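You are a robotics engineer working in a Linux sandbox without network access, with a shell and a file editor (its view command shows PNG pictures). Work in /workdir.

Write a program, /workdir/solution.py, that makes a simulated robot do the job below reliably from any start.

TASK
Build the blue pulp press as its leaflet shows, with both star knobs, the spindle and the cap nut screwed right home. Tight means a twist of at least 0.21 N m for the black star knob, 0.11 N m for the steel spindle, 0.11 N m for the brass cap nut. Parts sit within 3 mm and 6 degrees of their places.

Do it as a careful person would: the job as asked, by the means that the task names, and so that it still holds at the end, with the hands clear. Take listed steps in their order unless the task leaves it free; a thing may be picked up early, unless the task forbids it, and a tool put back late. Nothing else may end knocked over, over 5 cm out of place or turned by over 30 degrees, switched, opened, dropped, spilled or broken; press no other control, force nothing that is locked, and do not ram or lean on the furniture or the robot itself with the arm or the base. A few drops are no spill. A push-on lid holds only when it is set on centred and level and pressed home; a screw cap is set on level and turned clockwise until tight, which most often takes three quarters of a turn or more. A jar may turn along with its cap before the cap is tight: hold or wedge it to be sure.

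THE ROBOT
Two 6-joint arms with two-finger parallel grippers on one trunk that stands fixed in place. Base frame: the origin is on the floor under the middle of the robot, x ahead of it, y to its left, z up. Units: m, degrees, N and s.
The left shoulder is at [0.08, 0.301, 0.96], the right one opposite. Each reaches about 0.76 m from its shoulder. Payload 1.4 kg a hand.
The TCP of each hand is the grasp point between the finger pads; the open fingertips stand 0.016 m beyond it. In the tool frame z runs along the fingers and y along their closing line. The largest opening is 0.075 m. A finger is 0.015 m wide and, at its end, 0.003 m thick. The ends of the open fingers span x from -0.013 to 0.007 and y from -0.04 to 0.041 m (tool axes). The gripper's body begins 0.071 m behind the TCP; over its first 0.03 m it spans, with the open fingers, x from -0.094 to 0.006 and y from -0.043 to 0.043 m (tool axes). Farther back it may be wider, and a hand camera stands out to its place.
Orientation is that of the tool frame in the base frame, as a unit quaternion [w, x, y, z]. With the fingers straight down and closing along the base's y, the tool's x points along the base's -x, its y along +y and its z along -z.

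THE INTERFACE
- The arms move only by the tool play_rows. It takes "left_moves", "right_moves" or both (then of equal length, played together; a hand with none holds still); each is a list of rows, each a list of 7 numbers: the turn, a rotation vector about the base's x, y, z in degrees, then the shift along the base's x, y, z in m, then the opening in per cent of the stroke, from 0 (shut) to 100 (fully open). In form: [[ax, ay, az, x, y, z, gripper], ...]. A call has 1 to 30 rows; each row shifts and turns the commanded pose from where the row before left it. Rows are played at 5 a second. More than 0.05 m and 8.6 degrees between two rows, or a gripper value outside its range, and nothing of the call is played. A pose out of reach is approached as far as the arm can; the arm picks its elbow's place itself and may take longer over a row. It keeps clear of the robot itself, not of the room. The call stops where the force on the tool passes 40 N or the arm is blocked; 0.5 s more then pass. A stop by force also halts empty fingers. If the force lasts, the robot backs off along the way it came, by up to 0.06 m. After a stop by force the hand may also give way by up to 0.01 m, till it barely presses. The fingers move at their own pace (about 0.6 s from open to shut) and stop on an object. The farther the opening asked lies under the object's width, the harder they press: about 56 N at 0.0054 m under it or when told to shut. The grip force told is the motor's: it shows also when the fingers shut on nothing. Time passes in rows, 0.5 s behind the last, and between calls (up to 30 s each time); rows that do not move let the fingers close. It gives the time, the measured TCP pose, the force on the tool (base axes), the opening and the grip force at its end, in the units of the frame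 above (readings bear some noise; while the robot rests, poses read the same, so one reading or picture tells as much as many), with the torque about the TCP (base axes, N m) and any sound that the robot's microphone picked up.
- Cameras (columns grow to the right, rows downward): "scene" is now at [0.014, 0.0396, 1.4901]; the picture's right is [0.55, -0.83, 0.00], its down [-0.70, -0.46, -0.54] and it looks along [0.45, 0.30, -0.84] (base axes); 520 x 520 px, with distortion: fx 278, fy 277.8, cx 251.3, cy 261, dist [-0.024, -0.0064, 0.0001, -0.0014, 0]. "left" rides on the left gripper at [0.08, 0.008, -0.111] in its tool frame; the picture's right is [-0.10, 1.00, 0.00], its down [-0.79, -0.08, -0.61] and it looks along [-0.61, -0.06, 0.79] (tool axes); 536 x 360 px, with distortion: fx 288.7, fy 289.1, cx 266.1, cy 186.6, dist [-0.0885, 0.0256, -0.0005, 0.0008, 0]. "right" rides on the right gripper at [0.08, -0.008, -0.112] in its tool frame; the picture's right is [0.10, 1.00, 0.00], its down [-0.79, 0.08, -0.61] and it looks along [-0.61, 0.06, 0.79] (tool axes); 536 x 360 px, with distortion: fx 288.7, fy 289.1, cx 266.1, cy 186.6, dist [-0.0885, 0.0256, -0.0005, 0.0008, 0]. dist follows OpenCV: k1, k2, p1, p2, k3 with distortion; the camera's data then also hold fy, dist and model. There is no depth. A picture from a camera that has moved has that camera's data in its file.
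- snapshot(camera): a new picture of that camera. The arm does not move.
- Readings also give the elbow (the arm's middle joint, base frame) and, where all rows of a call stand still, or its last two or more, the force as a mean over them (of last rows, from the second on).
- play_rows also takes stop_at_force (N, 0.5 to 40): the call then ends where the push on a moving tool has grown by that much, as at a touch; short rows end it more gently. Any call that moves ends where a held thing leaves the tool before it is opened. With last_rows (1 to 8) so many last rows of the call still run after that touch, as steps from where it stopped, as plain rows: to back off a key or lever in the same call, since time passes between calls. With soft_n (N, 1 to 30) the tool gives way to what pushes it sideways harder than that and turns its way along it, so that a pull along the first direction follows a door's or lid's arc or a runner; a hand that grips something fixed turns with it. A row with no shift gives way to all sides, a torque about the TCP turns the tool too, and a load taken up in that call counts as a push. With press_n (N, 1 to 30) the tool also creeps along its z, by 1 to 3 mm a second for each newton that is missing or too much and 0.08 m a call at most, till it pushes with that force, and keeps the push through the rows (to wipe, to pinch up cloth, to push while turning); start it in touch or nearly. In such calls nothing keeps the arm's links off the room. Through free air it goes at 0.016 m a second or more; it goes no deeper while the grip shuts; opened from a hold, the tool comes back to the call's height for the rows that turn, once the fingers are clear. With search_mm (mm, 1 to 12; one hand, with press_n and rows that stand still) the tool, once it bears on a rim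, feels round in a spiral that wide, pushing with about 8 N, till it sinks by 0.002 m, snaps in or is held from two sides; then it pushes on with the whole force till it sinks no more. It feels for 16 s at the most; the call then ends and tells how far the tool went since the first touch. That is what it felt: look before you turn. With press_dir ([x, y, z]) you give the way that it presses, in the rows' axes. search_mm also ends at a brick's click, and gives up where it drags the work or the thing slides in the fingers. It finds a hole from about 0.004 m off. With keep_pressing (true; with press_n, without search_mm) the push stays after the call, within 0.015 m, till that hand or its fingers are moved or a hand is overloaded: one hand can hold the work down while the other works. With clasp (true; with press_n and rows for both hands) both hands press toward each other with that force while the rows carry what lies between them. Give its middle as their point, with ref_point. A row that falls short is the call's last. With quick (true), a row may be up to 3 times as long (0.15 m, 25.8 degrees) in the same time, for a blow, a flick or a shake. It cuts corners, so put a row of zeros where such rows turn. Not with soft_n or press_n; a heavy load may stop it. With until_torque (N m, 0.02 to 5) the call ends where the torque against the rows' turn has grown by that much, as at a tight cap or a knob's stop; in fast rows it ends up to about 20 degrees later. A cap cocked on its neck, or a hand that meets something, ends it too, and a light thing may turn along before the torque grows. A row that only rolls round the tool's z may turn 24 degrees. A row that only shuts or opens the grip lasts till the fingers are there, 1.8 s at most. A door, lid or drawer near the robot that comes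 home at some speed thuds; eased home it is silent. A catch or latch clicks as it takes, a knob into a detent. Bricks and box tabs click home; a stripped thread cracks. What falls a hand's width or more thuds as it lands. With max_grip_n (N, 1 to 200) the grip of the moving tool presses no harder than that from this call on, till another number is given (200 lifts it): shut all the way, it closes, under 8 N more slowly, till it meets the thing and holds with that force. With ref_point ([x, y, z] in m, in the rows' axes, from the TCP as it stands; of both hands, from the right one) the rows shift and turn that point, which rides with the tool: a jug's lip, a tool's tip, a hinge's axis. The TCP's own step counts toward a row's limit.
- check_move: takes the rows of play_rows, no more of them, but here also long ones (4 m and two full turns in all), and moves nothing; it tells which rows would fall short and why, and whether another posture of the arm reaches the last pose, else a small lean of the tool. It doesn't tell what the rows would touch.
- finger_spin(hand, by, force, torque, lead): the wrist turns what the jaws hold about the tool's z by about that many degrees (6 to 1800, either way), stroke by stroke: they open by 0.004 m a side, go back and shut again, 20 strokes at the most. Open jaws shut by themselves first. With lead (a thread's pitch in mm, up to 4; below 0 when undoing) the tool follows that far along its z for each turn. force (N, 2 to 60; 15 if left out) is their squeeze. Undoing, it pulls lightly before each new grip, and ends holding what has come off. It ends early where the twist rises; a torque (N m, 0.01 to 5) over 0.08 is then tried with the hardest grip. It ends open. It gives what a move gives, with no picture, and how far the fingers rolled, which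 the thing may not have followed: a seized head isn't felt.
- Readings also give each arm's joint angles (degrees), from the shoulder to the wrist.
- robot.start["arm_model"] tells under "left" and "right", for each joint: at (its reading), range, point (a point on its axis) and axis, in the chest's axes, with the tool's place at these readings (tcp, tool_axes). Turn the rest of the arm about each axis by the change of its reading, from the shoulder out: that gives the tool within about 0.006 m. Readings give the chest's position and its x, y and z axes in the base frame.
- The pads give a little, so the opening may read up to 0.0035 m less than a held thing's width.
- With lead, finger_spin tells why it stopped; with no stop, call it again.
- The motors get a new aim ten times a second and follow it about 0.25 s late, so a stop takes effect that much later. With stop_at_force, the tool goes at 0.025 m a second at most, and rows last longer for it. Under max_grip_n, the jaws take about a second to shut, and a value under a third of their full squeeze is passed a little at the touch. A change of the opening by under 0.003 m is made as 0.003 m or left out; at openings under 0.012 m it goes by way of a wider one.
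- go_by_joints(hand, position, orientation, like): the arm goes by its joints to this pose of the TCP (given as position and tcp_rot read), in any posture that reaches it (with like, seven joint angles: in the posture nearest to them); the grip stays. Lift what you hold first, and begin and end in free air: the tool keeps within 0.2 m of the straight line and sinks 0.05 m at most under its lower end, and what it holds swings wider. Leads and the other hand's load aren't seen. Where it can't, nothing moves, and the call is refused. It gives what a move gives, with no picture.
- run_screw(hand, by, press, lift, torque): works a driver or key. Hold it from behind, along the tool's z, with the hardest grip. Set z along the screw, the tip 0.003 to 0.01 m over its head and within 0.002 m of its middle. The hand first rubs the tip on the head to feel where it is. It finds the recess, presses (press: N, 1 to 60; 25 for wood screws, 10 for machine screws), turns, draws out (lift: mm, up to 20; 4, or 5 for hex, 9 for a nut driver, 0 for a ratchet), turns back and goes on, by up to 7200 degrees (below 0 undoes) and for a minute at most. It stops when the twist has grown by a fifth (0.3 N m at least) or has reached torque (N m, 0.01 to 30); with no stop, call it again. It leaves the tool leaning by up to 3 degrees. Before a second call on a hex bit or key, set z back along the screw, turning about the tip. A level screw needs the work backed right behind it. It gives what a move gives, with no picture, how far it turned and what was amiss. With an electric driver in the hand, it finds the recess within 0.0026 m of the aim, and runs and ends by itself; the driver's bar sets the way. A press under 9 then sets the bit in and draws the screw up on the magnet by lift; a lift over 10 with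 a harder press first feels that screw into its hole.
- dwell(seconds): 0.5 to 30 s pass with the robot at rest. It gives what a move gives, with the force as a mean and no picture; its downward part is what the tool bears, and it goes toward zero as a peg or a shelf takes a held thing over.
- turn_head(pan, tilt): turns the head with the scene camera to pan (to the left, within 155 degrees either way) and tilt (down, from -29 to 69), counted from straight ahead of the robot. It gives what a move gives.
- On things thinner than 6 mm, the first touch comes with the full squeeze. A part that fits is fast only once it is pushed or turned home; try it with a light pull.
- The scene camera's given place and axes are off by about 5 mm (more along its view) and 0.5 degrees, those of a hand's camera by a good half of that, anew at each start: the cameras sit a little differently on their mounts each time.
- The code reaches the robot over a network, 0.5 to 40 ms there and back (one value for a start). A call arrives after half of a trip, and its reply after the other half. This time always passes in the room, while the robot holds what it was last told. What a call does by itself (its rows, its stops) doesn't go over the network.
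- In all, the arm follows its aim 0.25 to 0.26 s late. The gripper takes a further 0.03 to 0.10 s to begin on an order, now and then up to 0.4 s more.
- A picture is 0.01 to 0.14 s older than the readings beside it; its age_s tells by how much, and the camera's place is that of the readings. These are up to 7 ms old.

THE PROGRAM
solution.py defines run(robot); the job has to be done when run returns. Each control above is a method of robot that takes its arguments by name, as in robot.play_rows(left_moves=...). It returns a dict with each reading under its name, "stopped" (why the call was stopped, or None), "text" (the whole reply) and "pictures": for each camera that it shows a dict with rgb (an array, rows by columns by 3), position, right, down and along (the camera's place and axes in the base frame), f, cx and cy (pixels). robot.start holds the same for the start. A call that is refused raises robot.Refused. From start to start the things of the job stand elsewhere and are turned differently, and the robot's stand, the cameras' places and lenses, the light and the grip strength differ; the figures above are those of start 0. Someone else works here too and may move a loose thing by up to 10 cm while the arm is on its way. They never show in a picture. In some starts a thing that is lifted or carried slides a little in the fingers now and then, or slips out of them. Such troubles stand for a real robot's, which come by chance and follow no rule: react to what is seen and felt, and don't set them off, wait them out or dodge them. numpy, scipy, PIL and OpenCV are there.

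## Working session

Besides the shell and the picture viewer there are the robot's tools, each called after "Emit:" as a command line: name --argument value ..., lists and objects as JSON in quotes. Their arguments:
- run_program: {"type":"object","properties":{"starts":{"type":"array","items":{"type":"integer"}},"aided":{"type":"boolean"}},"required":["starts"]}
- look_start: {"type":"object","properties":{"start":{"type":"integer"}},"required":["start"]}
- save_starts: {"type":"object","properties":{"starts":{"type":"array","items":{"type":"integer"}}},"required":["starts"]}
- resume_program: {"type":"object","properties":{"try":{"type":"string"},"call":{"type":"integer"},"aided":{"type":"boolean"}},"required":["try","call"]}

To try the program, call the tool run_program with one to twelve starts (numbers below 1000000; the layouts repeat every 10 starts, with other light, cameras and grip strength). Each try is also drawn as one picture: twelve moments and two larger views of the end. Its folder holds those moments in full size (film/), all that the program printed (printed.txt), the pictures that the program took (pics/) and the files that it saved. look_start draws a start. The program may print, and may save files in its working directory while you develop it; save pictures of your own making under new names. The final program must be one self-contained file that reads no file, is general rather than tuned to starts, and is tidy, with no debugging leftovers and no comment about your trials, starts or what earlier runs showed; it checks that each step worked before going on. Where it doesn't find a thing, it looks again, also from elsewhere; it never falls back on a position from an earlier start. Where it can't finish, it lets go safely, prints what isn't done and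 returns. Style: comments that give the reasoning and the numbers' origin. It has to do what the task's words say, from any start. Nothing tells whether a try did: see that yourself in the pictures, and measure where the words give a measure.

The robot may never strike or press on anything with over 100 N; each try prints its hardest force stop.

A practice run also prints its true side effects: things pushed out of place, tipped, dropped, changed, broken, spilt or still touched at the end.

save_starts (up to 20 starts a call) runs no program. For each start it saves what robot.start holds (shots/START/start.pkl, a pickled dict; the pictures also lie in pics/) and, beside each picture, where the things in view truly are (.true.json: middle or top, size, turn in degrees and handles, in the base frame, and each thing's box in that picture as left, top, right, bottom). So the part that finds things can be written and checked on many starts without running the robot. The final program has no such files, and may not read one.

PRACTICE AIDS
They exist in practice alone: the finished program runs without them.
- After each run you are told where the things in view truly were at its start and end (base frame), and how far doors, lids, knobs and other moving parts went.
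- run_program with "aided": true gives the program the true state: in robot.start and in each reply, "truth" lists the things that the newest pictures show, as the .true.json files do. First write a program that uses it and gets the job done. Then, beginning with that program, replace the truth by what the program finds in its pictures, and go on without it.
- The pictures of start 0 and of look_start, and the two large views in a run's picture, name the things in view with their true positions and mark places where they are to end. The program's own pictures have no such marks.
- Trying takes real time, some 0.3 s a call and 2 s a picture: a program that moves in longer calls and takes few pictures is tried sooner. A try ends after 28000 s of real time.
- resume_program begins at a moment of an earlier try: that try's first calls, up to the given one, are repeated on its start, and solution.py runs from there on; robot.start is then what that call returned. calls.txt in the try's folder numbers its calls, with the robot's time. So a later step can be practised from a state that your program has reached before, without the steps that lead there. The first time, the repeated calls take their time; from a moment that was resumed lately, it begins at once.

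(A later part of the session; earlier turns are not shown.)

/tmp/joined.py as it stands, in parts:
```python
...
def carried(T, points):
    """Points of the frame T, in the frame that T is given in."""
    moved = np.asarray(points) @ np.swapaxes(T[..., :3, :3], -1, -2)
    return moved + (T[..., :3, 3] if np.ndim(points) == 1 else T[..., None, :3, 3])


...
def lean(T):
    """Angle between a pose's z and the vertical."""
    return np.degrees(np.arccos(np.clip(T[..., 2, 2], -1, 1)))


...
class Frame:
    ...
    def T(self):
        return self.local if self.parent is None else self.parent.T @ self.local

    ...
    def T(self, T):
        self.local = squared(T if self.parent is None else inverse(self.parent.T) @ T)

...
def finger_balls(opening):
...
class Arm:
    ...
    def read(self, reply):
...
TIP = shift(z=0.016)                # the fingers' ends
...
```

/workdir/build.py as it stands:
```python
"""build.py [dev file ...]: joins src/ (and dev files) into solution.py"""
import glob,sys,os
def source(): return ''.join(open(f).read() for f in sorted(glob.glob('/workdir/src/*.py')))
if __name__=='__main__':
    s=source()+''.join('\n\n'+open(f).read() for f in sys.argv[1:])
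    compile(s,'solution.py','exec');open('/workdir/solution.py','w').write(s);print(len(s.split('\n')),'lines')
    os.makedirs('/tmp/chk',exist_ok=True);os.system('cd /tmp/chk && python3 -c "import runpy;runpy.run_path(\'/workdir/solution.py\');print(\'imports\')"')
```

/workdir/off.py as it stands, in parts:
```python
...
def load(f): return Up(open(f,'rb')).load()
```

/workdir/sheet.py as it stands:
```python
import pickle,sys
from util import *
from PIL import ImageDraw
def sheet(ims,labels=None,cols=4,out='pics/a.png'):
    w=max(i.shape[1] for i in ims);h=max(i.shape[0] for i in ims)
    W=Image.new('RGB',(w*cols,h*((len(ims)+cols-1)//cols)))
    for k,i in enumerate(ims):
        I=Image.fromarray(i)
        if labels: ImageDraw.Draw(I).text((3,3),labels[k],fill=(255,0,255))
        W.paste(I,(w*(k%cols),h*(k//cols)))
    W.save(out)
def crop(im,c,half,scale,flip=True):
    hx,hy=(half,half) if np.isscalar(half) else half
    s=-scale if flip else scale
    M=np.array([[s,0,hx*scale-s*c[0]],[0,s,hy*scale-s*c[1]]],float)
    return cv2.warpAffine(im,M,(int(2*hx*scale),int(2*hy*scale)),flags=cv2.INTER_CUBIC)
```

```bash
cd /workdir && ls runs | tail -12 && grep -nE "stroke|step|stress|high|truth|set |seat|depth|mishap|lenient|true z|!" runs/023_start46/dev.txt | awk '/spindle/{f=1} f' | cut -c1-200 | head -150
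```

```text
022_start40
022_start41
022_start42
022_start43
022_start46
022_start49
023_start40
023_start41
023_start42
023_start43
023_start46
023_start49
95:[229] mishap the fingers missed the spindle
107:[261] mishap the spindle is not where it was
131:[320] mishap the fingers don't get round the spindle
143:[348] mishap the spindle lies the other way
147:[353] mishap the spindle lies the other way
152:[360] mishap the spindle lies the other way
156:[365] mishap the spindle lies the other way
174:[404] depth 0.0083 [ -1.3  -1.9 -53.4   0.8   0.1 -28.7]
176:[411] seat [ -0.6  -1.6 -52.7   1.5  -0.1 -16. ]
178:[416] set spindle [-0.38  0.02 -0.92] 0.34 52.74 0.62
179:   truth [([0.51, 0.13, 0.926], -120.0, 0)]
180:   truth before [([0.51, 0.13, 0.926], -120.0, 0)]
181:[418] strokes spindle 0.44 0 20 135.00 127.50
183:   true z [0.926]
185:   true z [0.926]
188:[439] stroke False False 126.25 0.10 0.0280 0.0145
189:[443] stroke False False 127.33 0.11 0.0283 0.0134
190:[447] stroke False False 127.19 0.0400 0.0287 0.0124
192:   true z [0.924]
193:[451] high [ 0.   0.  32.  -0.1  0.  11.8]
195:[456] stroke False False 126.96 0.0700 0.0289 0.0118
196:[460] stroke False False 127.07 0.11 0.0286 0.0108
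197:[464] stroke False False 127.30 0.0900 0.0284 0.0097
199:   true z [0.922]
200:[468] high [ 0.   0.  10.6 -0.   0.  10. ]
201:[470] stroke False False 127.48 0.0500 0.0288 0.0100
202:[474] stroke False False 127.62 0.0600 0.0288 0.0090
203:[478] stroke False False 127.39 0.12 0.0286 0.0079
205:   true z [0.92]
206:[482] high [  0.    0.  -11.8  -0.    0.    7.8]
207:[484] stroke False False 127.55 0.0900 0.0283 0.0078
208:[488] stroke False False 127.45 0.10 0.0287 0.0068
209:[492] stroke False False 127.66 0.10 0.0289 0.0057
211:   true z [0.918]
212:[496] high [  0.    0.  -34.5  -0.    0.    6. ]
213:[498] stroke False False 127.24 0.0800 0.0286 0.0060
214:[502] stroke False False 127.47 0.0600 0.0282 0.0050
215:[506] stroke False False 127.54 0.0900 0.0287 0.0039
217:   true z [0.916]
218:[510] high [  0.    0.  -56.8   0.1  -0.1   4.3]
219:[512] stroke False False 127.30 0.0900 0.0289 0.0043
220:[516] stroke False False 126.46 0.28 0.0287 0.0032
221:[520] stroke False False 125.93 0.37 0.0286 0.0021
223:   true z [0.915]
224:[524] high [  0.    0.  -76.4  -0.    0.    2.5]
225:[526] stroke False True 125.92 0.40 0.0287 0.0025
227:   true z [0.915]
228:[531] high [  0.    0.  157.6  -0.   -0.    2.3]
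229:[533] step 8.00 4.02 0.85
230:[533] stroke True True 4.02 0.85 0.0280 0.0023
232:   true z [0.915]
233:[537] high [  0.    0.  153.6  -0.    0.    2.6]
235:[539] set spindle [-0.05  1.19  1.29] 1.01 153.79 0.61
236:   truth [([0.51, 0.13, 0.915], -120.0, 0)]
237:   truth [([0.51, 0.13, 0.915], -120.0, 0)]
239:[541] strokes spindle 0.38 0 70 127.50 112.50
241:   true z [0.915]
243:   true z [0.915]
246:   stress 2.0 turned 1.4 M [0.08, 0.16, 0.83] F [1.9, -7.7, -0.2] w 0.0282
247:   stress 4.5 turned 4.0 M [-0.07, 0.14, 0.68] F [2.9, -6.6, -0.1] w 0.0283
248:   stress 7.0 turned 6.6 M [0.05, 0.1, 0.6] F [2.7, -5.6, -0.9] w 0.0283
249:   stress 9.5 turned 9.0 M [0.02, 0.13, 0.67] F [3.5, -6.1, -1.0] w 0.0283
250:   stress 12.0 turned 11.6 M [-0.04, 0.08, 0.38] F [3.6, -5.3, -0.6] w 0.0283
251:   stress 14.5 turned 14.0 M [-0.01, 0.11, 0.38] F [3.4, -5.7, -1.1] w 0.0282
252:   stress 17.0 turned 17.0 M [0.02, 0.07, 0.29] F [2.7, -4.0, -1.9] w 0.0278
253:   stress 19.5 turned 19.3 M [0.08, 0.08, 0.52] F [4.5, -5.1, -1.8] w 0.0278
254:   stress 22.0 turned 21.7 M [0.04, 0.08, 0.61] F [4.7, -5.7, -1.1] w 0.0278
255:   stress 24.5 turned 24.0 M [0.09, 0.15, 0.76] F [4.7, -6.3, -1.9] w 0.0277
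256:   stress 27.0 turned 25.9 M [0.07, 0.14, 0.89] F [4.8, -6.3, -1.8] w 0.0278
257:   stress 29.5 turned 28.5 M [0.09, 0.15, 0.9] F [5.3, -6.5, -2.8] w 0.028
258:   stress 32.0 turned 30.9 M [0.11, 0.11, 1.06] F [7.5, -8.0, -4.0] w 0.0282
259:   stress 34.5 turned 33.1 M [0.17, 0.13, 1.12] F [6.7, -8.1, -2.7] w 0.0286
260:   stress 37.0 turned 35.3 M [0.19, 0.12, 1.19] F [6.7, -9.1, -2.7] w 0.0286
261:   stress 39.5 turned 38.0 M [0.12, 0.13, 1.11] F [6.5, -6.2, -3.0] w 0.0286
263:   true z [0.915]
264:   truth [([0.51, 0.13, 0.915], -120.0, 0)] [([0.481, 0.13, 0.828], -90.0, 0)]
282:[644] depth 0.0074 [  1.8  -3.2 -68.8  -0.4  -0.8 -25.6]
284:[647] seat [  0.1  -0.3 -67.4  -0.4  -0.   -1.2]
286:[652] set wheel [0.17 0.69 1.12] 0.34 67.37 0.75
287:   truth [([0.51, 0.131, 0.936], -13.0, 0)]
288:   truth [([0.51, 0.131, 0.936], -13.0, 0)]
297:[668] mishap no clear way for the right arm
313:[717] depth 0.0043 [ -0.8  -0.4 -85.4  -0.7  -0.4  -4.7]
315:[719] seat [ -0.8  -0.5 -85.4  -1.1  -0.2  -4.5]
317:[724] set nut [ 0.2   0.04 -0.07] 0.51 85.37 0.55
318:   truth [([0.51, 0.13, 0.964], -106.0, 0)]
319:   truth before [([0.51, 0.13, 0.964], -106.0, 0)]
320:[726] strokes nut 0.49 0 45 135.00 127.50
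322:   true z [0.964]
324:   true z [0.964]
327:[739] stroke False False 127.45 0.0800 0.0248 0.0061
328:[743] stroke False False 127.45 0.11 0.0245 0.0057
329:[747] stroke False False 127.40 0.0700 0.0242 0.0054
331:   true z [0.963]
332:[751] high [ 0.   0.  63.1 -0.   0.   4.4]
333:[753] stroke False False 128.15 0.0900 0.0245 0.0044
334:[757] stroke False False 128.17 0.0700 0.0248 0.0040
335:[761] stroke False False 127.89 0.0500 0.0245 0.0037
337:   true z [0.962]
338:[765] high [ 0.   0.  38.9  0.   0.   3.2]
339:[767] stroke False False 127.29 0.0900 0.0242 0.0032
340:[771] stroke False False 127.49 0.0700 0.0246 0.0028
341:[775] stroke False False 127.72 0.0900 0.0248 0.0025
343:   true z [0.961]
344:[779] high [ 0.   0.  16.4 -0.  -0.   2.1]
345:[781] stroke False False 127.97 0.0800 0.0246 0.0021
346:[785] stroke False False 127.93 0.0600 0.0242 0.0017
347:[789] stroke False False 127.77 0.10 0.0244 0.0014
349:   true z [0.96]
350:[793] high [ 0.   0.  -7.3  0.  -0.   1. ]
351:[795] stroke False False 127.40 0.0900 0.0246 0.0010
352:[799] stroke False False 98.39 0.0900 0.0250 0.0007
353:[803] step 8.00 8.49 0.0600
354:[804] step 16.00 16.32 0.10
355:[805] step 24.00 24.33 0.0600
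356:[806] step 32.00 32.62 0.11
357:[807] step 40.00 41.04 0.10
358:[808] step 48.00 48.54 0.0800
359:[809] step 56.00 56.68 0.13
360:[810] step 64.00 64.61 0.10
361:[811] step 72.00 72.51 0.0600
362:[812] step 80.00 80.38 0.11
363:[813] step 88.00 88.41 0.11
364:[814] step 96.00 96.40 0.10
365:[815] step 104.00 104.37 0.11
366:[816] step 112.00 112.07 0.10
367:[817] step 120.00 120.23 0.0500
368:[818] step 128.00 127.91 0.0700
369:[818] stroke True False 127.91 0.0700 0.0240 0.0004
371:   true z [0.959]
372:[822] high [ 0.   0.  -1.   0.  -0.1 -0.1]
373:[824] step 8.00 8.81 0.0800
374:[825] step 16.00 16.50 0.0700
375:[826] step 24.00 24.34 0.11
376:[827] step 32.00 32.49 0.0800
377:[828] step 40.00 40.55 0.10
378:[829] step 48.00 48.83 0.12
379:[830] step 56.00 56.58 0.0800
380:[831] step 64.00 64.45 0.10
381:[832] step 72.00 72.35 0.0800
382:[833] step 80.00 80.49 0.0900
383:[834] step 88.00 88.17 0.11
384:[835] step 96.00 96.33 0.11
385:[836] step 104.00 104.35 0.0800
386:[837] step 112.00 112.15 0.11
387:[838] step 120.00 120.22 0.10
388:[839] step 128.00 128.04 0.0900
389:[839] stroke True False 128.04 0.0900 0.0239 -0.0001
390:[843] step 8.00 8.58 0.0800
391:[844] step 16.00 16.66 0.0600
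```

```bash
cd /workdir && sed -n '391,470p' runs/023_start46/dev.txt | grep -v "step.* 0\.0\|step.* 0\.1[0-3]$" | cut -c1-200; echo ------43; grep -nE "stroke|step|stress|high|truth|set |seat|depth|mishap|lenient|true z|!" runs/023_start43/dev.txt | awk '/strokes spindle/{f=1} f' | grep -v "step.* 0\.0\|step.* 0\.1[0-3]$" | cut -c1-140 | grep -v "stroke False False 12[0-9.]* 0.[01]"
```

```text
[858] stroke True False 128.26 0.11 0.0242 -0.0001
[863] step 16.00 16.20 0.18
[864] step 23.00 23.31 0.23
[865] step 28.89 28.94 0.35
[866] step 32.11 31.61 0.34
[867] step 35.56 35.58 0.28
[868] step 40.33 40.43 0.17
[869] step 47.56 46.66 0.45
[869] stroke True True 46.66 0.45 0.0239 -0.0001
[873] eye #111 0.73
   true z [0.958]
[873] high [ 0.   0.  56.  -0.   0.1 -0.6]
[875] sight #112 0.64 0.65
[875] set nut [-1.02  0.49  0.2 ] 0.19 56.03 0.65
   truth [([0.51, 0.131, 0.958], -106.0, 0)]
   truth [([0.51, 0.131, 0.958], -106.0, 0)]
== checkpoint nut 877 t 1726.0 wall 2502 cpu 172 MB 392
------43
141:[313] strokes spindle 0.36 1 45 0.0000 127.50
143:   true z [0.926]
145:   true z [0.926]
152:   true z [0.924]
153:[341] high [  0.    0.  -36.3   0.1   0.   13. ]
158:   true z [0.922]
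159:[355] high [  0.    0.  -59.3   0.1   0.   11.2]
164:   true z [0.92]
165:[369] high [  0.    0.  -82.2   0.1  -0.    7.9]
170:   true z [0.918]
171:[383] high [  -0.    -0.  -104.3    0.1   -0.     5.8]
176:   true z [0.916]
177:[397] high [  -0.    -0.  -126.3    0.1   -0.     4.1]
179:[403] stroke False False 127.14 0.35 0.0287 0.0031
180:[407] stroke False False 127.70 0.31 0.0286 0.0020
182:   true z [0.915]
183:[411] high [  -0.    -0.  -148.2    0.1   -0.     2.5]
184:[413] stroke False False 128.04 0.36 0.0286 0.0025
185:[417] stroke False False 127.46 0.27 0.0283 0.0015
186:[421] step 8.00 5.59 0.88
187:[421] stroke True True 5.59 0.88 0.0281 0.0004
189:   true z [0.915]
190:[425] high [  0.    0.  -49.3  -0.1   0.    1.3]
192:[427] set spindle [-0.51  0.86  2.45] 0.89 -49.10 0.51
193:   truth [([0.51, -0.07, 0.915], -166.0, 0)]
194:   lenient the spindle sits askew
195:   truth [([0.51, -0.07, 0.915], -166.0, 0)]
196:   truth [([0.51, -0.07, 0.915], -166.0, 0)]
198:[429] strokes spindle 0.35 1 40 0.0000 127.50
200:   true z [0.915]
202:   true z [0.915]
205:   stress 2.0 turned 0.7 M [0.06, 0.03, 0.17] F [8.6, 1.2, 0.1] w 0.0279
206:   stress 4.5 turned 0.9 M [0.19, 0.12, 0.78] F [3.9, -0.1, 1.2] w 0.0279
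207:   stress 7.0 turned 2.2 M [-0.05, 0.16, 1.13] F [8.1, -0.4, 1.3] w 0.0279
208:   stress 9.5 turned 5.1 M [-0.05, 0.16, 1.03] F [8.5, 0.2, 0.2] w 0.028
209:   stress 12.0 turned 7.6 M [-0.02, 0.15, 0.94] F [8.3, 0.4, 0.4] w 0.0281
210:   stress 14.5 turned 10.4 M [-0.05, 0.09, 0.86] F [7.3, 1.5, 0.2] w 0.0281
211:   stress 17.0 turned 12.6 M [0.07, 0.14, 0.85] F [8.4, 0.8, 0.3] w 0.0283
212:   stress 19.5 turned 16.3 M [-0.04, 0.11, 0.59] F [6.5, 2.6, 0.2] w 0.0283
213:   stress 22.0 turned 18.7 M [0.03, 0.11, 0.59] F [8.0, 1.4, -0.6] w 0.0283
214:   stress 24.5 turned 21.5 M [0.04, 0.09, 0.46] F [6.3, -0.3, -0.2] w 0.028
215:   stress 27.0 turned 24.3 M [0.03, 0.07, 0.41] F [8.0, 1.9, 1.0] w 0.028
216:   stress 29.5 turned 26.5 M [-0.02, 0.12, 0.51] F [7.1, 0.6, -0.3] w 0.0279
217:   stress 32.0 turned 27.8 M [0.01, 0.17, 0.71] F [7.4, 0.4, 0.6] w 0.0277
218:   stress 34.5 turned 29.8 M [-0.06, 0.16, 0.95] F [6.5, 0.5, -0.4] w 0.0277
219:   stress 37.0 turned 31.5 M [-0.05, 0.16, 1.06] F [7.3, 1.2, -0.8] w 0.0277
220:   stress 39.5 turned 33.8 M [-0.03, 0.16, 1.09] F [6.7, -0.6, 0.0] w 0.0279
222:   true z [0.915]
223:   truth [([0.51, -0.07, 0.915], -166.0, 0)] [([0.481, -0.07, 0.828], -90.0, 0)]
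238:[493] depth 0.0109 [  2.3   2.1 156.   -0.1   0.5 -22.1]
240:[496] seat [  0.4   0.5 157.4   0.    0.5  -2.2]
242:[501] set wheel [0.61 0.52 1.25] 0.71 -157.43 0.69
243:   truth [([0.51, -0.069, 0.936], 7.0, 0)]
244:   truth [([0.51, -0.069, 0.936], 7.0, 0)]
257:[533] depth 0.0015 [ 0.6  1.  64.9 -0.4  0.4 -7.5]
259:[535] seat [ 0.6  1.  64.9 -0.   0.6 -6.3]
261:[540] set nut [-0.23 -0.31  2.13] 0.96 -64.89 0.63
262:   truth [([0.511, -0.07, 0.964], -13.0, 0)]
263:   truth before [([0.511, -0.07, 0.964], -13.0, 0)]
264:[542] strokes nut 0.48 1 60 0.0000 127.50
266:   true z [0.964]
268:   true z [0.964]
275:   true z [0.963]
276:[570] high [  0.    0.  -87.9   0.1   0.    6.5]
281:   true z [0.962]
282:[584] high [  -0.    -0.  -111.6    0.1    0.     5.8]
287:   true z [0.961]
288:[598] high [  -0.    -0.  -135.2    0.1    0.     4.6]
293:   true z [0.96]
294:[612] high [  -0.    -0.  -158.2    0.     0.     3.3]
299:   true z [0.959]
300:[626] high [  0.    0.  178.4   0.1   0.    2.8]
305:   true z [0.958]
306:[640] high [  0.    0.  154.5  -0.    0.    2.5]
309:[650] stroke False False 128.34 0.20 0.0246 0.0018
311:   true z [0.958]
312:[654] high [  0.    0.  129.9   0.    0.    1.2]
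313:[656] stroke False False 127.70 0.23 0.0246 0.0012
315:[664] stroke False False 35.09 0.26 0.0244 0.0005
316:[668] step 8.00 7.10 0.54
317:[668] stroke True True 7.10 0.54 0.0242 0.0004
319:   true z [0.958]
320:[672] high [  -0.    -0.  -168.3   -0.1   -0.     1. ]
322:[674] set nut [ 0.23 -1.34  0.74] 0.50 -168.25 0.71
323:   truth [([0.51, -0.07, 0.958], -13.0, 0)]
324:   truth [([0.51, -0.07, 0.958], -13.0, 0)]
```

```bash
cd /workdir && grep -nE "stroke|step|stress|high|truth|set |seat|depth|mishap|lenient|true z|!" runs/023_start41/dev.txt | awk '/strokes knob/{f=1} f' | grep -v "step.* 0\.0\|step.* 0\.1[0-3]$" | cut -c1-140 | grep -v "stroke False False 1[0-9.]* 0.[01]" | head -90; sed -n 292,300p runs/023_start46/dev.txt | cut -c1-200
```

```text
96:[240] strokes knob 0.47 1 40 180.00 120.00
98:   true z [0.918, 0.75]
100:   true z [0.918, 0.75]
107:   true z [0.916, 0.75]
108:[272] high [  0.    0.  125.1   0.    0.    6.2]
113:   true z [0.915, 0.75]
114:[286] high [  0.    0.  126.7   0.    0.    4.9]
119:   true z [0.914, 0.75]
120:[300] high [  0.    0.  121.2   0.    0.    3.6]
125:   true z [0.913, 0.75]
126:[314] high [  0.    0.  121.8  -0.    0.    2.4]
131:   true z [0.911, 0.75]
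132:[328] high [  0.    0.  122.7  -0.    0.    1.2]
137:[340] step 24.00 24.05 0.14
146:[349] step 96.00 95.85 0.15
147:[350] step 104.00 103.64 0.14
150:[353] step 128.00 127.27 0.23
151:[353] stroke True False 127.27 0.23 0.0324 0.0004
153:   true z [0.91, 0.75]
154:[357] high [  0.    0.  134.6  -0.1  -0.   -0.1]
155:[359] step 8.00 7.45 0.35
156:[360] step 14.56 13.45 0.45
157:[361] step 18.89 17.48 0.60
158:[361] stroke True True 17.48 0.60 0.0321 -0.0001
160:   true z [0.91, 0.75]
161:[365] high [  0.    0.  112.3   0.   -0.   -0. ]
163:[367] set knob [-0.02 -0.63 -0.52] 0.57 114.00 0.55
164:   truth [([0.51, -0.045, 0.91], 97.0, 0), ([0.617, -0.459, 0.75], -128.0, 0)]
180:[404] depth 0.0083 [  -0.3   -2.2 -117.3    0.4    0.1   -7.7]
182:[406] seat [  -0.3   -2.4 -117.2    0.2    0.5   -7.4]
184:[411] set knob [ 0.   -0.53 -0.68] 1.53 116.64 0.69
185:   truth before [([0.51, -0.045, 0.91], 97.0, 0), ([0.51, -0.195, 0.918], -48.0, 0)]
186:[411] strokes knob 0.48 1 30 172.50 135.00
188:   true z [0.91, 0.918]
190:   true z [0.91, 0.918]
197:   true z [0.91, 0.916]
198:[435] high [ 0.   0.  77.   0.  -0.   6.4]
203:   true z [0.91, 0.915]
204:[449] high [ 0.   0.  25.3 -0.  -0.   5. ]
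209:   true z [0.91, 0.914]
210:[463] high [  0.    0.  -15.5   0.    0.    3.1]
215:   true z [0.91, 0.912]
216:[477] high [  0.    0.  -59.2  -0.    0.    1.7]
221:   true z [0.91, 0.911]
222:[491] high [  0.    0.  -67.1  -0.    0.    0.4]
240:[509] stroke True False 135.15 0.0500 0.0315 0.0004
244:[516] step 32.00 31.32 0.16
245:[517] step 40.00 39.38 0.21
246:[518] step 48.00 46.45 0.30
247:[519] step 55.67 53.67 0.42
248:[520] step 60.67 58.05 0.54
249:[521] step 63.00 60.34 0.59
250:[522] step 65.00 62.29 0.63
251:[522] stroke True True 62.29 0.63 0.0324 0.0000
253:   true z [0.91, 0.91]
254:[526] high [  0.    0.  100.7   0.    0.   -0.5]
256:[528] set knob [-0.21 -0.15 -0.7 ] 1.91 99.27 0.76
257:   truth [([0.51, -0.045, 0.91], 97.0, 0), ([0.51, -0.195, 0.91], -67.0, 0)]
262:[531] mishap the spindle lies the other way
266:[533] mishap the spindle lies the other way
270:[535] mishap the spindle lies the other way
274:[538] mishap the spindle lies the other way
278:[540] mishap the spindle is not where it was
302:[594] mishap the spindle lies the other way
306:[597] mishap the spindle lies the other way
310:[599] mishap the spindle lies the other way
315:[601] mishap the spindle is not where it was
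327:[623] mishap the spindle is not where it was
353:[690] mishap the fingers don't get round the spindle
[659] eye #95 0.57
   trim [[1.8,0.6,-0.8]] rot [ 0.2 -0.2 -0.2]
   trim [[-6.6,-2.1,-10.8 -5.9,-1.9,-10.1 -0.0,0.0,-3.0 0.7,0.3,-0.4]] rot [-0.2  0.   0.1]
[666] grip [ 0.2 -0.1 -0.1 -0.4 -0.2  1.1] 0.0247
[668] hold #96 0.72 inhand [-0.9 -0.   9.3] 45.60
[668] mishap no clear way for the right arm
[672] hold #97 0.73 inhand [-1.  -0.   9.2] 44.90
[672] staging -1 0.46 0.81
[672] plan nut 0.76 1 50 105.00 0.0000 False
```

```bash
cd /workdir && cat off.py v3.py && grep -n "#" runs/023_start46/dev.txt | sed -n '/sight #6[0-9]/,$p' | cut -c1-60 | tr '\n' ';' | cut -c1-2500; python3 - <<'E'
import json,glob
t=json.load(open(sorted(glob.glob('/workdir/shots/0/pics/*scene*.true.json'))[0]))
for x in (t if isinstance(t,list) else t['things']): print(x)
E
```

```text
"""offline helpers: from off import *"""
import sys,types,pickle,json,glob,time,os
import build
_m=types.ModuleType('solution');sys.modules['solution']=_m
open('/tmp/joined.py','w').write(build.source())
exec(compile(build.source(),'/tmp/joined.py','exec'),_m.__dict__)
globals().update({k:v for k,v in _m.__dict__.items() if not k.startswith('__')})
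from sheet import sheet,crop
np.set_printoptions(suppress=True,precision=2,linewidth=170)
class Still:
    def __init__(s,n): s.start=pickle.load(open(f'/workdir/shots/{n}/start.pkl','rb'))
    def snapshot(s,camera): return s.start
def true_things(T):
    out=[]
    for t in T:
        n=t['name'].split()[-1]
        if n not in SHAPES: continue
        c=np.array(t['centre']);Y=turn('z',t.get('yaw',0)+0.)
        if n=='spindle' and t.get('tilt',0)>30: P=shift(*c)@Y@turn('y',-t['tilt'])@at(z=-43)
        else:
            z=t['foot_top_z'][0] if 'foot_top_z' in t else c[2]-SHAPES[n].centre[2]
            P=shift(c[0],c[1],z)@Y@at(y={'base':29.5,'dish':14}.get(n,0))
        out.append(Thing(n,SHAPES[n],P))
    return out
def shot_truth(n):
    th={}
    for c in ['scene','left','right']:
        for t in json.load(open(f'/workdir/shots/{n}/pics/000_{c}.true.json'))['things']: th[(t['name'],tuple(t['centre']))]=t
    return list(th.values())
def overlay(v,subjects,things,sc=2,gamma=0.75,box=None):
    im=cv2.resize((255*(v.rgb/255.)**gamma).astype(np.uint8),None,fx=sc,fy=sc,interpolation=cv2.INTER_CUBIC)
    for t in subjects:
        P,uv,n,sh=v.edges(t,things)
        if not len(P):continue
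        d,w=v.match(uv,n,2)
        for p,ok in zip(uv,(abs(d)<1)&(w>0.1)):
            x,y=((p+.5)*sc-.5).round().astype(int);im[y:y+1+(sc>2),x:x+1+(sc>2)]=(0,255,0) if ok else (255,0,0)
    if box is not None:
        c=((v.project(box[0])+.5)*sc).astype(int);h=int(box[1]*sc);im=cv2.getRectSubPix(im,(2*h,2*h),(float(c[0]),float(c[1])))
    return im
import builtins;builtins.SOL=_m.__dict__
def _ss(s,d): s.__dict__.update(d);s.slope=slopes(s.rgb)
View.__setstate__=_ss
class Up(pickle.Unpickler):
    def persistent_load(s,k): return SHAPES[k[1:]] if k[0]=='S' else TRUNK if k=='T' else None
def load(f): return Up(open(f,'rb')).load()
"""v3.py run id...: raw and overlay side by side"""
import sys
from off import *
a=sys.argv[1:];d=glob.glob('runs/'+a[0])[0];ims=[];lab=[];H=int(os.environ.get('H',90));sc=int(os.environ.get('S',2))
for k in a[1:]:
    n=int(k.split(':')[0]);N=load(d+'/my/%03d.pkl'%n);t=N['subjects'][-1]
    for i,v in enumerate(N['views']):
        if ':' in k and int(k.split(':')[1])!=i:continue
        c=carried(t.T,t.shape.centre)
        for S in ([],N['subjects']):
            ims.append(overlay(v,S,N['things'],sc,0.8,(c,H)));lab.append('%d:%d %s %.0f'%(n,i,N['kind'],norm(v.eye-c)*1e3))
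sheet(ims,lab,int(os.environ.get('C',4)))
167:[387] sight #68 0.68 0.52 inhand [-3.   0.2 10. ] 69.60;169:[399] sight #69 0.66 0.53 inhand [-3.2  0.2 10.3] 69.70;172:[403] sight #70 0.67 0.55 inhand [-3.3  0.1 10.6] 69.90;177:[416] sight #71 0.72 0.62;182:[422] eye #72 0.60;184:[424] eye #73 0.55;191:[451] eye #74 0.50;198:[468] eye #75 0.53;204:[482] eye #76 0.51;210:[496] eye #77 0.56;216:[510] eye #78 0.49;222:[524] eye #79 0.52;226:[531] eye #80 0.54;231:[537] eye #81 0.58;234:[539] sight #82 0.74 0.61;240:[544] eye #83 0.61;242:[546] eye #84 0.51;262:[572] eye #85 0.53;266:[577] eye #86 0.67;267:[579] eye #87 0.59;271:[592] hold #88 0.54 inhand [-0.4 -0.1  8.2] 54.90;272:[598] sight #89 0.67 0.57 inhand [ 0.2 -0.   7.6] 55.40;274:[613] sight #90 0.67 0.60 inhand [ 0.2 -0.   7.6] 55.40;277:[628] sight #91 0.66 0.56 inhand [ 0.2 -0.1  7.6] 55.50;280:[643] sight #92 0.68 0.54 inhand [ 0.1 -0.   7.8] 55.50;285:[652] sight #93 0.59 0.75;291:[657] eye #94 0.57;292:[659] eye #95 0.57;296:[668] hold #96 0.72 inhand [-0.9 -0.   9.3] 45.60;298:[672] hold #97 0.73 inhand [-1.  -0.   9.2] 44.90;303:[683] eye #98 0.67;304:[685] eye #99 0.66;308:[695] hold #100 0.46 inhand [-0.5 -0.1 10.4] 30.40;309:[701] sight #101 0.65 0.59 inhand [1.  0.2 7.9] 30.80;311:[716] sight #102 0.67 0.65 inhand [1.2 0.2 7.6] 30.70;316:[724] sight #103 0.64 0.55;321:[729] eye #104 0.49;323:[731] eye #105 0.52;330:[751] eye #106 0.65;336:[765] eye #107 0.56;342:[779] eye #108 0.58;348:[793] eye #109 0.57;370:[822] eye #110 0.60;416:[873] eye #111 0.73;419:[875] sight #112 0.64 0.65;
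{'name': 'white drip cup', 'centre': [0.15, 0.497, 0.756], 'size': [0.046, 0.046, 0.032], 'yaw': 153.0, 'tilt': 0, 'foot_top_z': [0.74, 0.772], 'box': [135, 284, 150, 295]}
{'name': 'steel juice dish', 'centre': [0.208, 0.415, 0.751], 'size': [0.092, 0.12, 0.022], 'yaw': -49.0, 'tilt': 0, 'foot_top_z': [0.74, 0.762], 'box': [163, 274, 196, 304]}
{'name': 'white drain disc', 'centre': [0.268, 0.284, 0.747], 'size': [0.058, 0.058, 0.014], 'yaw': -45.0, 'tilt': 0, 'foot_top_z': [0.74, 0.754], 'box': [217, 291, 238, 311]}
{'name': 'steel press basket', 'centre': [0.422, 0.522, 0.77], 'size': [0.068, 0.068, 0.06], 'yaw': -129.0, 'tilt': 0, 'foot_top_z': [0.74, 0.8], 'box': [189, 228, 207, 241]}
{'name': 'wooden ram', 'centre': [0.294, 0.58, 0.77], 'size': [0.06, 0.06, 0.06], 'yaw': 126.0, 'tilt': 0, 'foot_top_z': [0.74, 0.8], 'box': [149, 238, 168, 257]}
{'name': 'steel pillar', 'centre': [0.435, 0.216, 0.78], 'size': [0.02, 0.02, 0.08], 'yaw': 61.0, 'tilt': 0, 'foot_top_z': [0.74, 0.82], 'box': [273, 255, 282, 275]}
{'name': 'steel pillar', 'centre': [0.475, 0.473, 0.78], 'size': [0.02, 0.02, 0.08], 'yaw': -34.0, 'tilt': 0, 'foot_top_z': [0.74, 0.82], 'box': [215, 221, 221, 231]}
{'name': 'blue yoke', 'centre': [0.39, 0.174, 0.751], 'size': [0.18, 0.036, 0.022], 'yaw': 125.0, 'tilt': 0, 'foot_top_z': [0.74, 0.762], 'box': [251, 281, 310, 295]}
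{'name': 'red hand wheel', 'centre': [0.521, 0.064, 0.752], 'size': [0.08, 0.08, 0.024], 'yaw': -29.0, 'tilt': 0, 'foot_top_z': [0.74, 0.764]}
{'name': 'black star knob', 'centre': [0.639, 0.194, 0.75], 'size': [0.033, 0.033, 0.021], 'yaw': 64.0, 'tilt': 0, 'foot_top_z': [0.74, 0.761], 'box': [307, 225, 315, 235]}
{'name': 'black star knob', 'centre': [0.547, 0.185, 0.75], 'size': [0.033, 0.033, 0.021], 'yaw': -79.0, 'tilt': 0, 'foot_top_z': [0.74, 0.761], 'box': [297, 244, 307, 255]}
{'name': 'steel spindle', 'centre': [0.571, 0.36, 0.755], 'size': [0.029, 0.029, 0.086], 'yaw': 88.0, 'tilt': 90, 'foot_top_z': [0.74, 0.769], 'box': [252, 216, 270, 227]}
{'name': 'brass cap nut', 'centre': [0.647, 0.305, 0.75], 'size': [0.025, 0.025, 0.02], 'yaw': 17.0, 'tilt': 0, 'foot_top_z': [0.74, 0.759], 'box': [281, 213, 289, 220]}
{'name': 'blue press base', 'centre': [0.389, 0.361, 0.828], 'size': [0.196, 0.167, 0.176], 'yaw': -45.0, 'tilt': 0, 'foot_top_z': [0.74, 0.916], 'box': [197, 212, 260, 284]}
{'name': 'wooden parts holder', 'centre': [0.52, 0.265, 0.763], 'size': [0.052, 0.15, 0.047], 'yaw': -45.0, 'tilt': 0, 'foot_top_z': [0.74, 0.787], 'box': [264, 223, 290, 266]}
{'name': 'pink bottle', 'centre': [0.153, 0.662, 0.78], 'size': [0.04, 0.04, 0.08], 'yaw': -30.0, 'tilt': 0, 'foot_top_z': [0.74, 0.82], 'box': [100, 251, 116, 271]}
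```

```bash
cd /workdir && H=65 S=4 C=4 python3 v3.py 023_start46 71:1 81 93:1 102:1
```

```text
(no output)
```

View /workdir/pics/a.png

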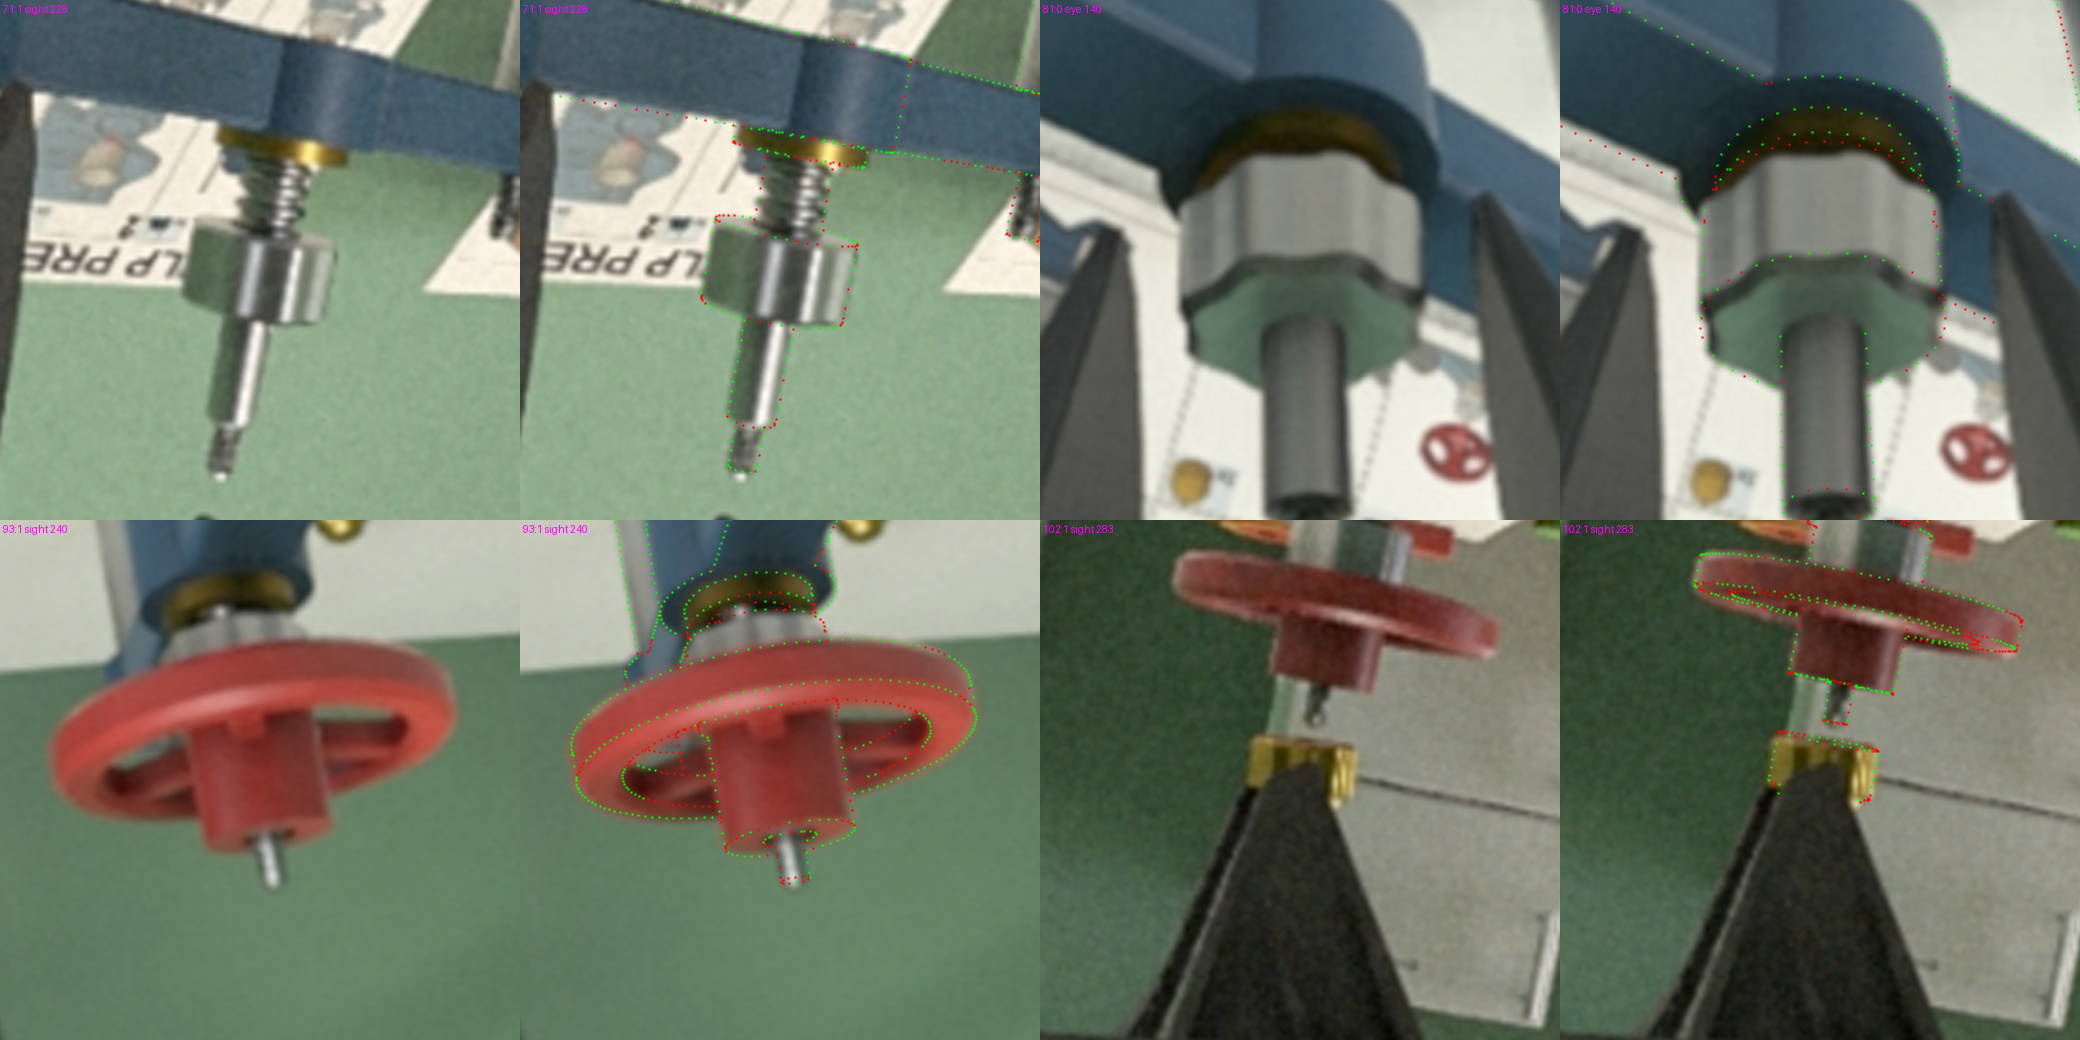

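```bash
cd /workdir && cat rk3.py; awk '/checkpoint spindle/{f=1} f' runs/023_start49/dev.txt | cut -c1-170 | tail -42
```

```text
from rk import *
for after in (0,1):
  s,thing=prep(2,'spindle') if after else (lambda s:(s,s.named('spindle')[0]))(job(2));arm=s.arms[1]
  for yaw in (0,-15,-32):
    X=shift(*spot_under(thing,0))@turn('z',yaw+0.)@shift(*-spot_under(thing,0))@thing.T
    for z in (47,67,80):
        t,sp=grid(np.arange(-90,-5,5.),SPINS);T=X@turn('z',sp)@at(z=z)@turn('y',-t)@DOWN@shift(*-PINCH);Q=arm.joints(T);L=arm.leeway(Q);k=(L>0)&(lean(T)>100);T,Q,L,t,sp=T[k],Q[k],L[k],t[k],sp[k]
        if not len(T): print(after,yaw,z,'none');continue
        c=s.clearance(arm,Q,finger_balls(.022 if z>50 else .04),[thing],True)
        print(after,yaw,z,[(t[i],sp[i],round(L[i]),round(c[i]*1e3)) for i in np.argsort(-np.minimum(c*1e3,L))[:4]])
[671] again #77 True
[676] eye #78 0.82
   trim [[-4.2,2.2,1.3 -1.1,0.9,5.3 -0.3,0.7,6.4 -1.7,0.5,-0.1 1.1,-0.3,4.4 0.2,-0.1,2.2]] rot [ 0.1 -1.3 -0.1]
[683] eye #79 0.79
   trim [[0.2,0.1,3.1 -0.1,0.2,2.2]] rot [ 0.3 -1.3 -0.1]
   trim [[-1.4,0.0,-3.0 -0.7,0.0,-2.1 -1.0,0.4,-2.7 -0.6,0.3,-2.1 0.4,0.1,-0.3]] rot [-1.5 -0.9  1. ]
[696] spot wheel 0.75 0.20 0.27 0.13
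[696] again #80 True
[702] eye #81 0.65
   trim [[-2.5,4.2,6.2 -1.6,1.4,5.2 0.8,0.6,9.0 -0.7,-0.6,1.0]] rot [-0.2 -0.4 -1.7]
[707] eye #82 0.70
   trim [[-0.4,-1.3,1.7 -0.1,-1.3,2.3 -1.1,-0.4,0.1]] rot [-0.3 -0.7 -1.6]
   trim [[-0.6,0.9,-1.2]] rot [ 0.1 -0.2  0.3]
[720] spot wheel 0.90 0.25 0.22 0.16
[720] again #83 True
[725] eye #84 0.88
   trim [[-2.0,5.0,6.7 -0.4,2.5,7.8 0.7,0.4,3.9 0.7,0.4,3.9 0.4,0.4,3.3 0.2,0.1,2.6]] rot [-0.4 -1.2 -1.1]
[732] eye #85 0.89
   trim [[1.0,-0.5,3.1 0.6,-0.4,2.5]] rot [-0.3 -1.2 -1.1]
   trim [[-0.7,1.1,-2.5 1.4,0.4,1.4 1.5,0.2,1.5 1.0,0.2,0.5]] rot [-2.6 -0.9  1.5]
[746] spot wheel 0.87 0.26 0.19 0.13
[746] again #86 True
[746] mishap no hand gets at the wheel
[748] spot wheel 0.86 0.22 0.22 0.0555
[748] again #87 True
[748] mishap no hand gets at the wheel
[752] spot wheel 0.77 0.25 0.20 0.18
[752] again #88 True
[752] mishap no hand gets at the wheel
[756] spot wheel 0.87 0.23 0.20 0.16
[756] again #89 True
[756] mishap no hand gets at the wheel
[758] spot wheel 0.74 0.22 0.25 0.15
[758] again #90 True
Traceback (most recent call last):
  File "solution.py", line 2592, in run
    s.build()
    ~~~~~~~^^
  File "solution.py", line 2337, in build
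    raise Mishap(f"the {thing.name} could not be fitted")
<run_path>.Mishap: the wheel could not be fitted
```

```bash
cd /workdir && cat > rk4.py <<'E'
from off import *
D=load('runs/023_start49/calls.pkl');C=D['calls']
for nid,lo,hi in ((79,683,697),(82,707,721),(85,732,747)):
    N=load('runs/023_start49/my/%03d.pkl'%nid);arm=N['arms'][0];w=N['subjects'][-1]
    print('wheel',w.T[:3,3].round(4),[t['centre'] for t in N['truth'] if 'wheel' in t['name']])
    for i in range(lo-1,hi):
        n,k,r=C[i]
        if 'left_position' not in r or n=='snapshot':
            print(i,n,[t['centre'] for t in r.get('truth',[]) if 'wheel' in t['name']]);continue
        arm.read(r);T=arm.hand.T;tip=(T@TIP)[:3,3]
        B=carried(T,finger_balls(0)[:,:3]);low=(B[:,2]-finger_balls(0)[:,3]).min()
        cam=carried(T,np.array([.087,.008,-.12]))
        print(i,len(k.get('left_moves',[])),'tip',((tip-w.T[:3,3])*1e3).round(1),'low %.1f cam %.1f'%((low-w.T[2,3])*1e3,(cam[2]-.019-w.T[2,3])*1e3),'tilt %.0f'%(180-lean(T)),'x',T[:3,0].round(2),'F',r['left_ft_force'],'q',arm.q.round(0),r['stopped'])
E
python3 rk4.py
```

```text
wheel [0.79 0.25 0.73] [[0.779, 0.247, 0.752]]
682 snapshot [[0.779, 0.247, 0.752]]
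683 3 tip [-12.5 -44.4  42.5] low 39.5 cam 81.7 tilt 59 x [ 0.43 -0.9  -0.06] F [2.9, -0.7, -2.3] q [ 13.  77.  50.   1. 124. 109.] None
684 1 tip [-12.7 -44.4  41.9] low 39.0 cam 81.1 tilt 59 x [ 0.43 -0.9  -0.06] F [0.0, -0.2, -1.3] q [ 13.  77.  50.   1. 124. 109.] None
685 12 tip [-11.3 -44.3   8. ] low 5.1 cam 45.2 tilt 60 x [ 0.43 -0.9  -0.05] F [-8.6, 1.6, 3.6] q [ 13.  83.  48.  -4. 124. 109.] None
686 3 tip [-12.  -44.3   7.1] low 4.1 cam 43.4 tilt 60 x [ 0.43 -0.9  -0.06] F [4.6, -2.2, -0.3] q [ 13.  83.  48.  -5. 124. 108.] None
687 3 tip [-11.7 -44.7   7.7] low 4.6 cam 41.5 tilt 61 x [ 0.41 -0.91 -0.08] F [2.7, -1.0, -0.5] q [ 13.  83.  48.  -4. 124. 106.] None
688 3 tip [-12.1 -44.6   7.1] low 3.9 cam 41.1 tilt 60 x [ 0.41 -0.91 -0.08] F [3.2, -0.5, -0.9] q [ 13.  83.  48.  -4. 124. 106.] None
689 3 tip [-13.  -44.4   5.4] low 2.2 cam 39.8 tilt 60 x [ 0.41 -0.91 -0.08] F [-1.1, 0.7, 0.7] q [ 13.  83.  48.  -4. 124. 107.] None
690 1 tip [-12.7 -44.4   6. ] low 2.9 cam 40.4 tilt 60 x [ 0.41 -0.91 -0.08] F [-0.8, 1.3, 0.6] q [ 13.  83.  48.  -4. 124. 107.] None
691 28 tip [-41.4  -8.6   2.2] low -0.7 cam 56.6 tilt 45 x [ 0.39 -0.9  -0.2 ] F [-10.0, 1.9, 1.8] q [  9.  81.  37.  26. 120. 108.] None
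692 8 tip [-39.9 -10.    3.4] low 0.5 cam 58.1 tilt 45 x [ 0.39 -0.9  -0.2 ] F [-0.2, 0.6, 0.9] q [  9.  82.  35.  28. 120. 108.] None
693 12 tip [-42.2  -9.1  56.8] low 53.9 cam 111.9 tilt 44 x [ 0.39 -0.9  -0.21] F [-0.7, 0.0, -2.5] q [  9.  77.  33.  36. 120. 108.] None
694 18 tip [-86.4 -13.6  79.8] low 75.4 cam 89.3 tilt 47 x [-0.6  -0.33 -0.73] F [4.9, -1.4, -1.4] q [  9.  60.  60.  16. 109.  26.] None
695 snapshot [[0.783, 0.253, 0.752]]
696 1 tip [-85.9 -13.6  81. ] low 76.5 cam 90.4 tilt 47 x [-0.6  -0.33 -0.73] F [5.8, -1.7, -1.7] q [  9.  60.  60.  16. 109.  26.] None
wheel [0.79 0.26 0.73] [[0.783, 0.253, 0.752]]
706 snapshot [[0.783, 0.253, 0.752]]
707 3 tip [-15.9 -42.6  41.1] low 36.7 cam 59.5 tilt 65 x [-0.3  0.9 -0.3] F [0.3, 1.0, 0.1] q [ 15.  82.  44. -10. 113. -60.] None
708 3 tip [-15.  -43.5  43.3] low 38.9 cam 61.3 tilt 65 x [-0.3   0.91 -0.3 ] F [1.2, -0.5, -0.9] q [ 15.  83.  43.  -9. 113. -60.] None
709 1 tip [-15.9 -43.2  41.3] low 36.9 cam 59.9 tilt 65 x [-0.3   0.91 -0.3 ] F [-1.1, 0.3, 0.7] q [ 15.  83.  43.  -9. 113. -60.] None
710 12 tip [-15.4 -44.8   4.9] low 0.4 cam 21.6 tilt 66 x [-0.27  0.91 -0.31] F [-8.5, 1.6, 3.7] q [ 15.  88.  41. -14. 111. -61.] None
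711 1 tip [-15.8 -44.7   4.2] low -0.2 cam 21.1 tilt 66 x [-0.27  0.91 -0.31] F [2.3, -1.0, -0.9] q [ 15.  88.  41. -14. 111. -61.] None
712 27 tip [-42.   -9.    2.7] low -0.4 cam 61.3 tilt 49 x [-0.35  0.91 -0.2 ] F [-5.8, 1.2, 1.5] q [ 11.  83.  38.  12. 106. -60.] None
713 8 tip [-39.9 -10.8   4.1] low 0.9 cam 62.0 tilt 49 x [-0.35  0.92 -0.21] F [-10.0, 2.0, 1.6] q [ 12.  83.  37.  12. 106. -60.] None
714 12 tip [-38.  -11.   67.3] low 64.1 cam 124.1 tilt 50 x [-0.35  0.91 -0.21] F [5.2, -0.5, -2.8] q [ 12.  76.  38.  18. 106. -60.] None
715 7 tip [-81.    1.  150.6] low 147.3 cam 207.4 tilt 49 x [-0.34  0.91 -0.21] F [8.4, -2.9, -0.2] q [ 11.  54.  62.  16. 106. -60.] None
716 8 tip [-195.2  -60.   193.3] low 190.1 cam 250.3 tilt 49 x [-0.34  0.92 -0.21] F [5.8, -1.3, 0.0] q [ 22.  29.  93.  12. 114. -52.] None
717 17 tip [-132.9   19.9  166.1] low 162.0 cam 184.8 tilt 44 x [-0.54 -0.48 -0.69] F [-10.2, 1.9, -2.1] q [  9.  55.  46.  47. 122.  41.] None
718 9 tip [-113.9   38.5   78.5] low 74.5 cam 99.1 tilt 43 x [-0.54 -0.49 -0.68] F [-0.6, -1.4, 2.1] q [  7.  64.  48.  35. 121.  39.] None
719 snapshot [[0.786, 0.259, 0.752]]
720 1 tip [-114.8   38.9   72.4] low 68.5 cam 94.0 tilt 43 x [-0.55 -0.49 -0.68] F [0.8, -1.2, 1.5] q [  6.  64.  49.  35. 120.  39.] None
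wheel [0.79 0.26 0.73] [[0.786, 0.259, 0.752]]
731 snapshot [[0.786, 0.259, 0.752]]
732 3 tip [-16.5 -43.2  43.2] low 40.3 cam 92.2 tilt 63 x [-0.14  0.99 -0.01] F [-3.5, 0.9, 0.5] q [ 14.  81.  47. -11. 110. -80.] None
733 1 tip [-16.4 -43.2  43.5] low 40.6 cam 92.4 tilt 63 x [-0.14  0.99 -0.01] F [2.4, -0.4, -0.5] q [ 14.  81.  47. -11. 110. -80.] None
734 12 tip [-15.2 -44.7   8.5] low 5.4 cam 53.7 tilt 64 x [-0.12  0.99 -0.02] F [-8.2, 1.7, 4.3] q [ 14.  87.  45. -15. 109. -80.] None
735 3 tip [-17.3 -43.9   4.6] low 1.6 cam 51.2 tilt 64 x [-0.12  0.99 -0.02] F [4.9, -2.3, -2.3] q [ 14.  87.  45. -15. 109. -80.] None
736 3 tip [-17.4 -43.8   4.4] low 1.5 cam 52.8 tilt 64 x [-0.11  0.99  0.  ] F [2.7, -0.9, -1.4] q [ 14.  87.  45. -15. 109. -81.] None
737 3 tip [-16.9 -43.8   5.4] low 2.4 cam 56.5 tilt 64 x [-0.1   0.99  0.03] F [1.3, -1.2, -0.5] q [ 14.  87.  45. -15. 109. -83.] None
738 1 tip [-16.9 -43.8   5.5] low 2.4 cam 56.5 tilt 64 x [-0.1   0.99  0.03] F [2.4, -1.5, -0.3] q [ 14.  87.  45. -15. 109. -83.] None
739 25 tip [-40.3  -8.9   9. ] low 6.7 cam 90.4 tilt 47 x [-0.12  0.99  0.03] F [1.7, -1.1, -2.9] q [ 11.  80.  44.   9. 104. -80.] None
740 8 tip [-38.5 -10.9   7.6] low 5.4 cam 89.0 tilt 47 x [-0.12  0.99  0.03] F [-8.0, 2.5, 1.8] q [ 11.  81.  42.  10. 104. -79.] None
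741 12 tip [-39.  -10.3  65.4] low 63.1 cam 146.2 tilt 48 x [-0.12  0.99  0.03] F [8.5, -1.6, -1.2] q [ 11.  73.  45.  15. 104. -79.] None
742 5 tip [-36.1 -10.3 132.3] low 130.0 cam 211.0 tilt 49 x [-0.12  0.99  0.02] F [-0.1, 0.5, -2.8] q [ 11.  68.  41.  23. 104. -79.] None
743 20 tip [-181.4   21.6  254.2] low 250.4 cam 281.2 tilt 41 x [-0.58 -0.5  -0.65] F [8.2, -2.1, 2.3] q [  7.  39.  53.  54. 116.  38.] None
744 12 tip [-104.6  -27.    68.6] low 64.7 cam 95.7 tilt 41 x [-0.57 -0.5  -0.65] F [-7.2, 2.4, 0.9] q [ 11.  71.  37.  41. 118.  42.] None
745 snapshot [[0.789, 0.265, 0.752]]
746 7 tip [-88.9 -12.9  85.7] low 81.6 cam 109.0 tilt 42 x [-0.52 -0.54 -0.66] F [10.6, -2.6, -0.3] q [  9.  69.  37.  38. 116.  43.] None
```

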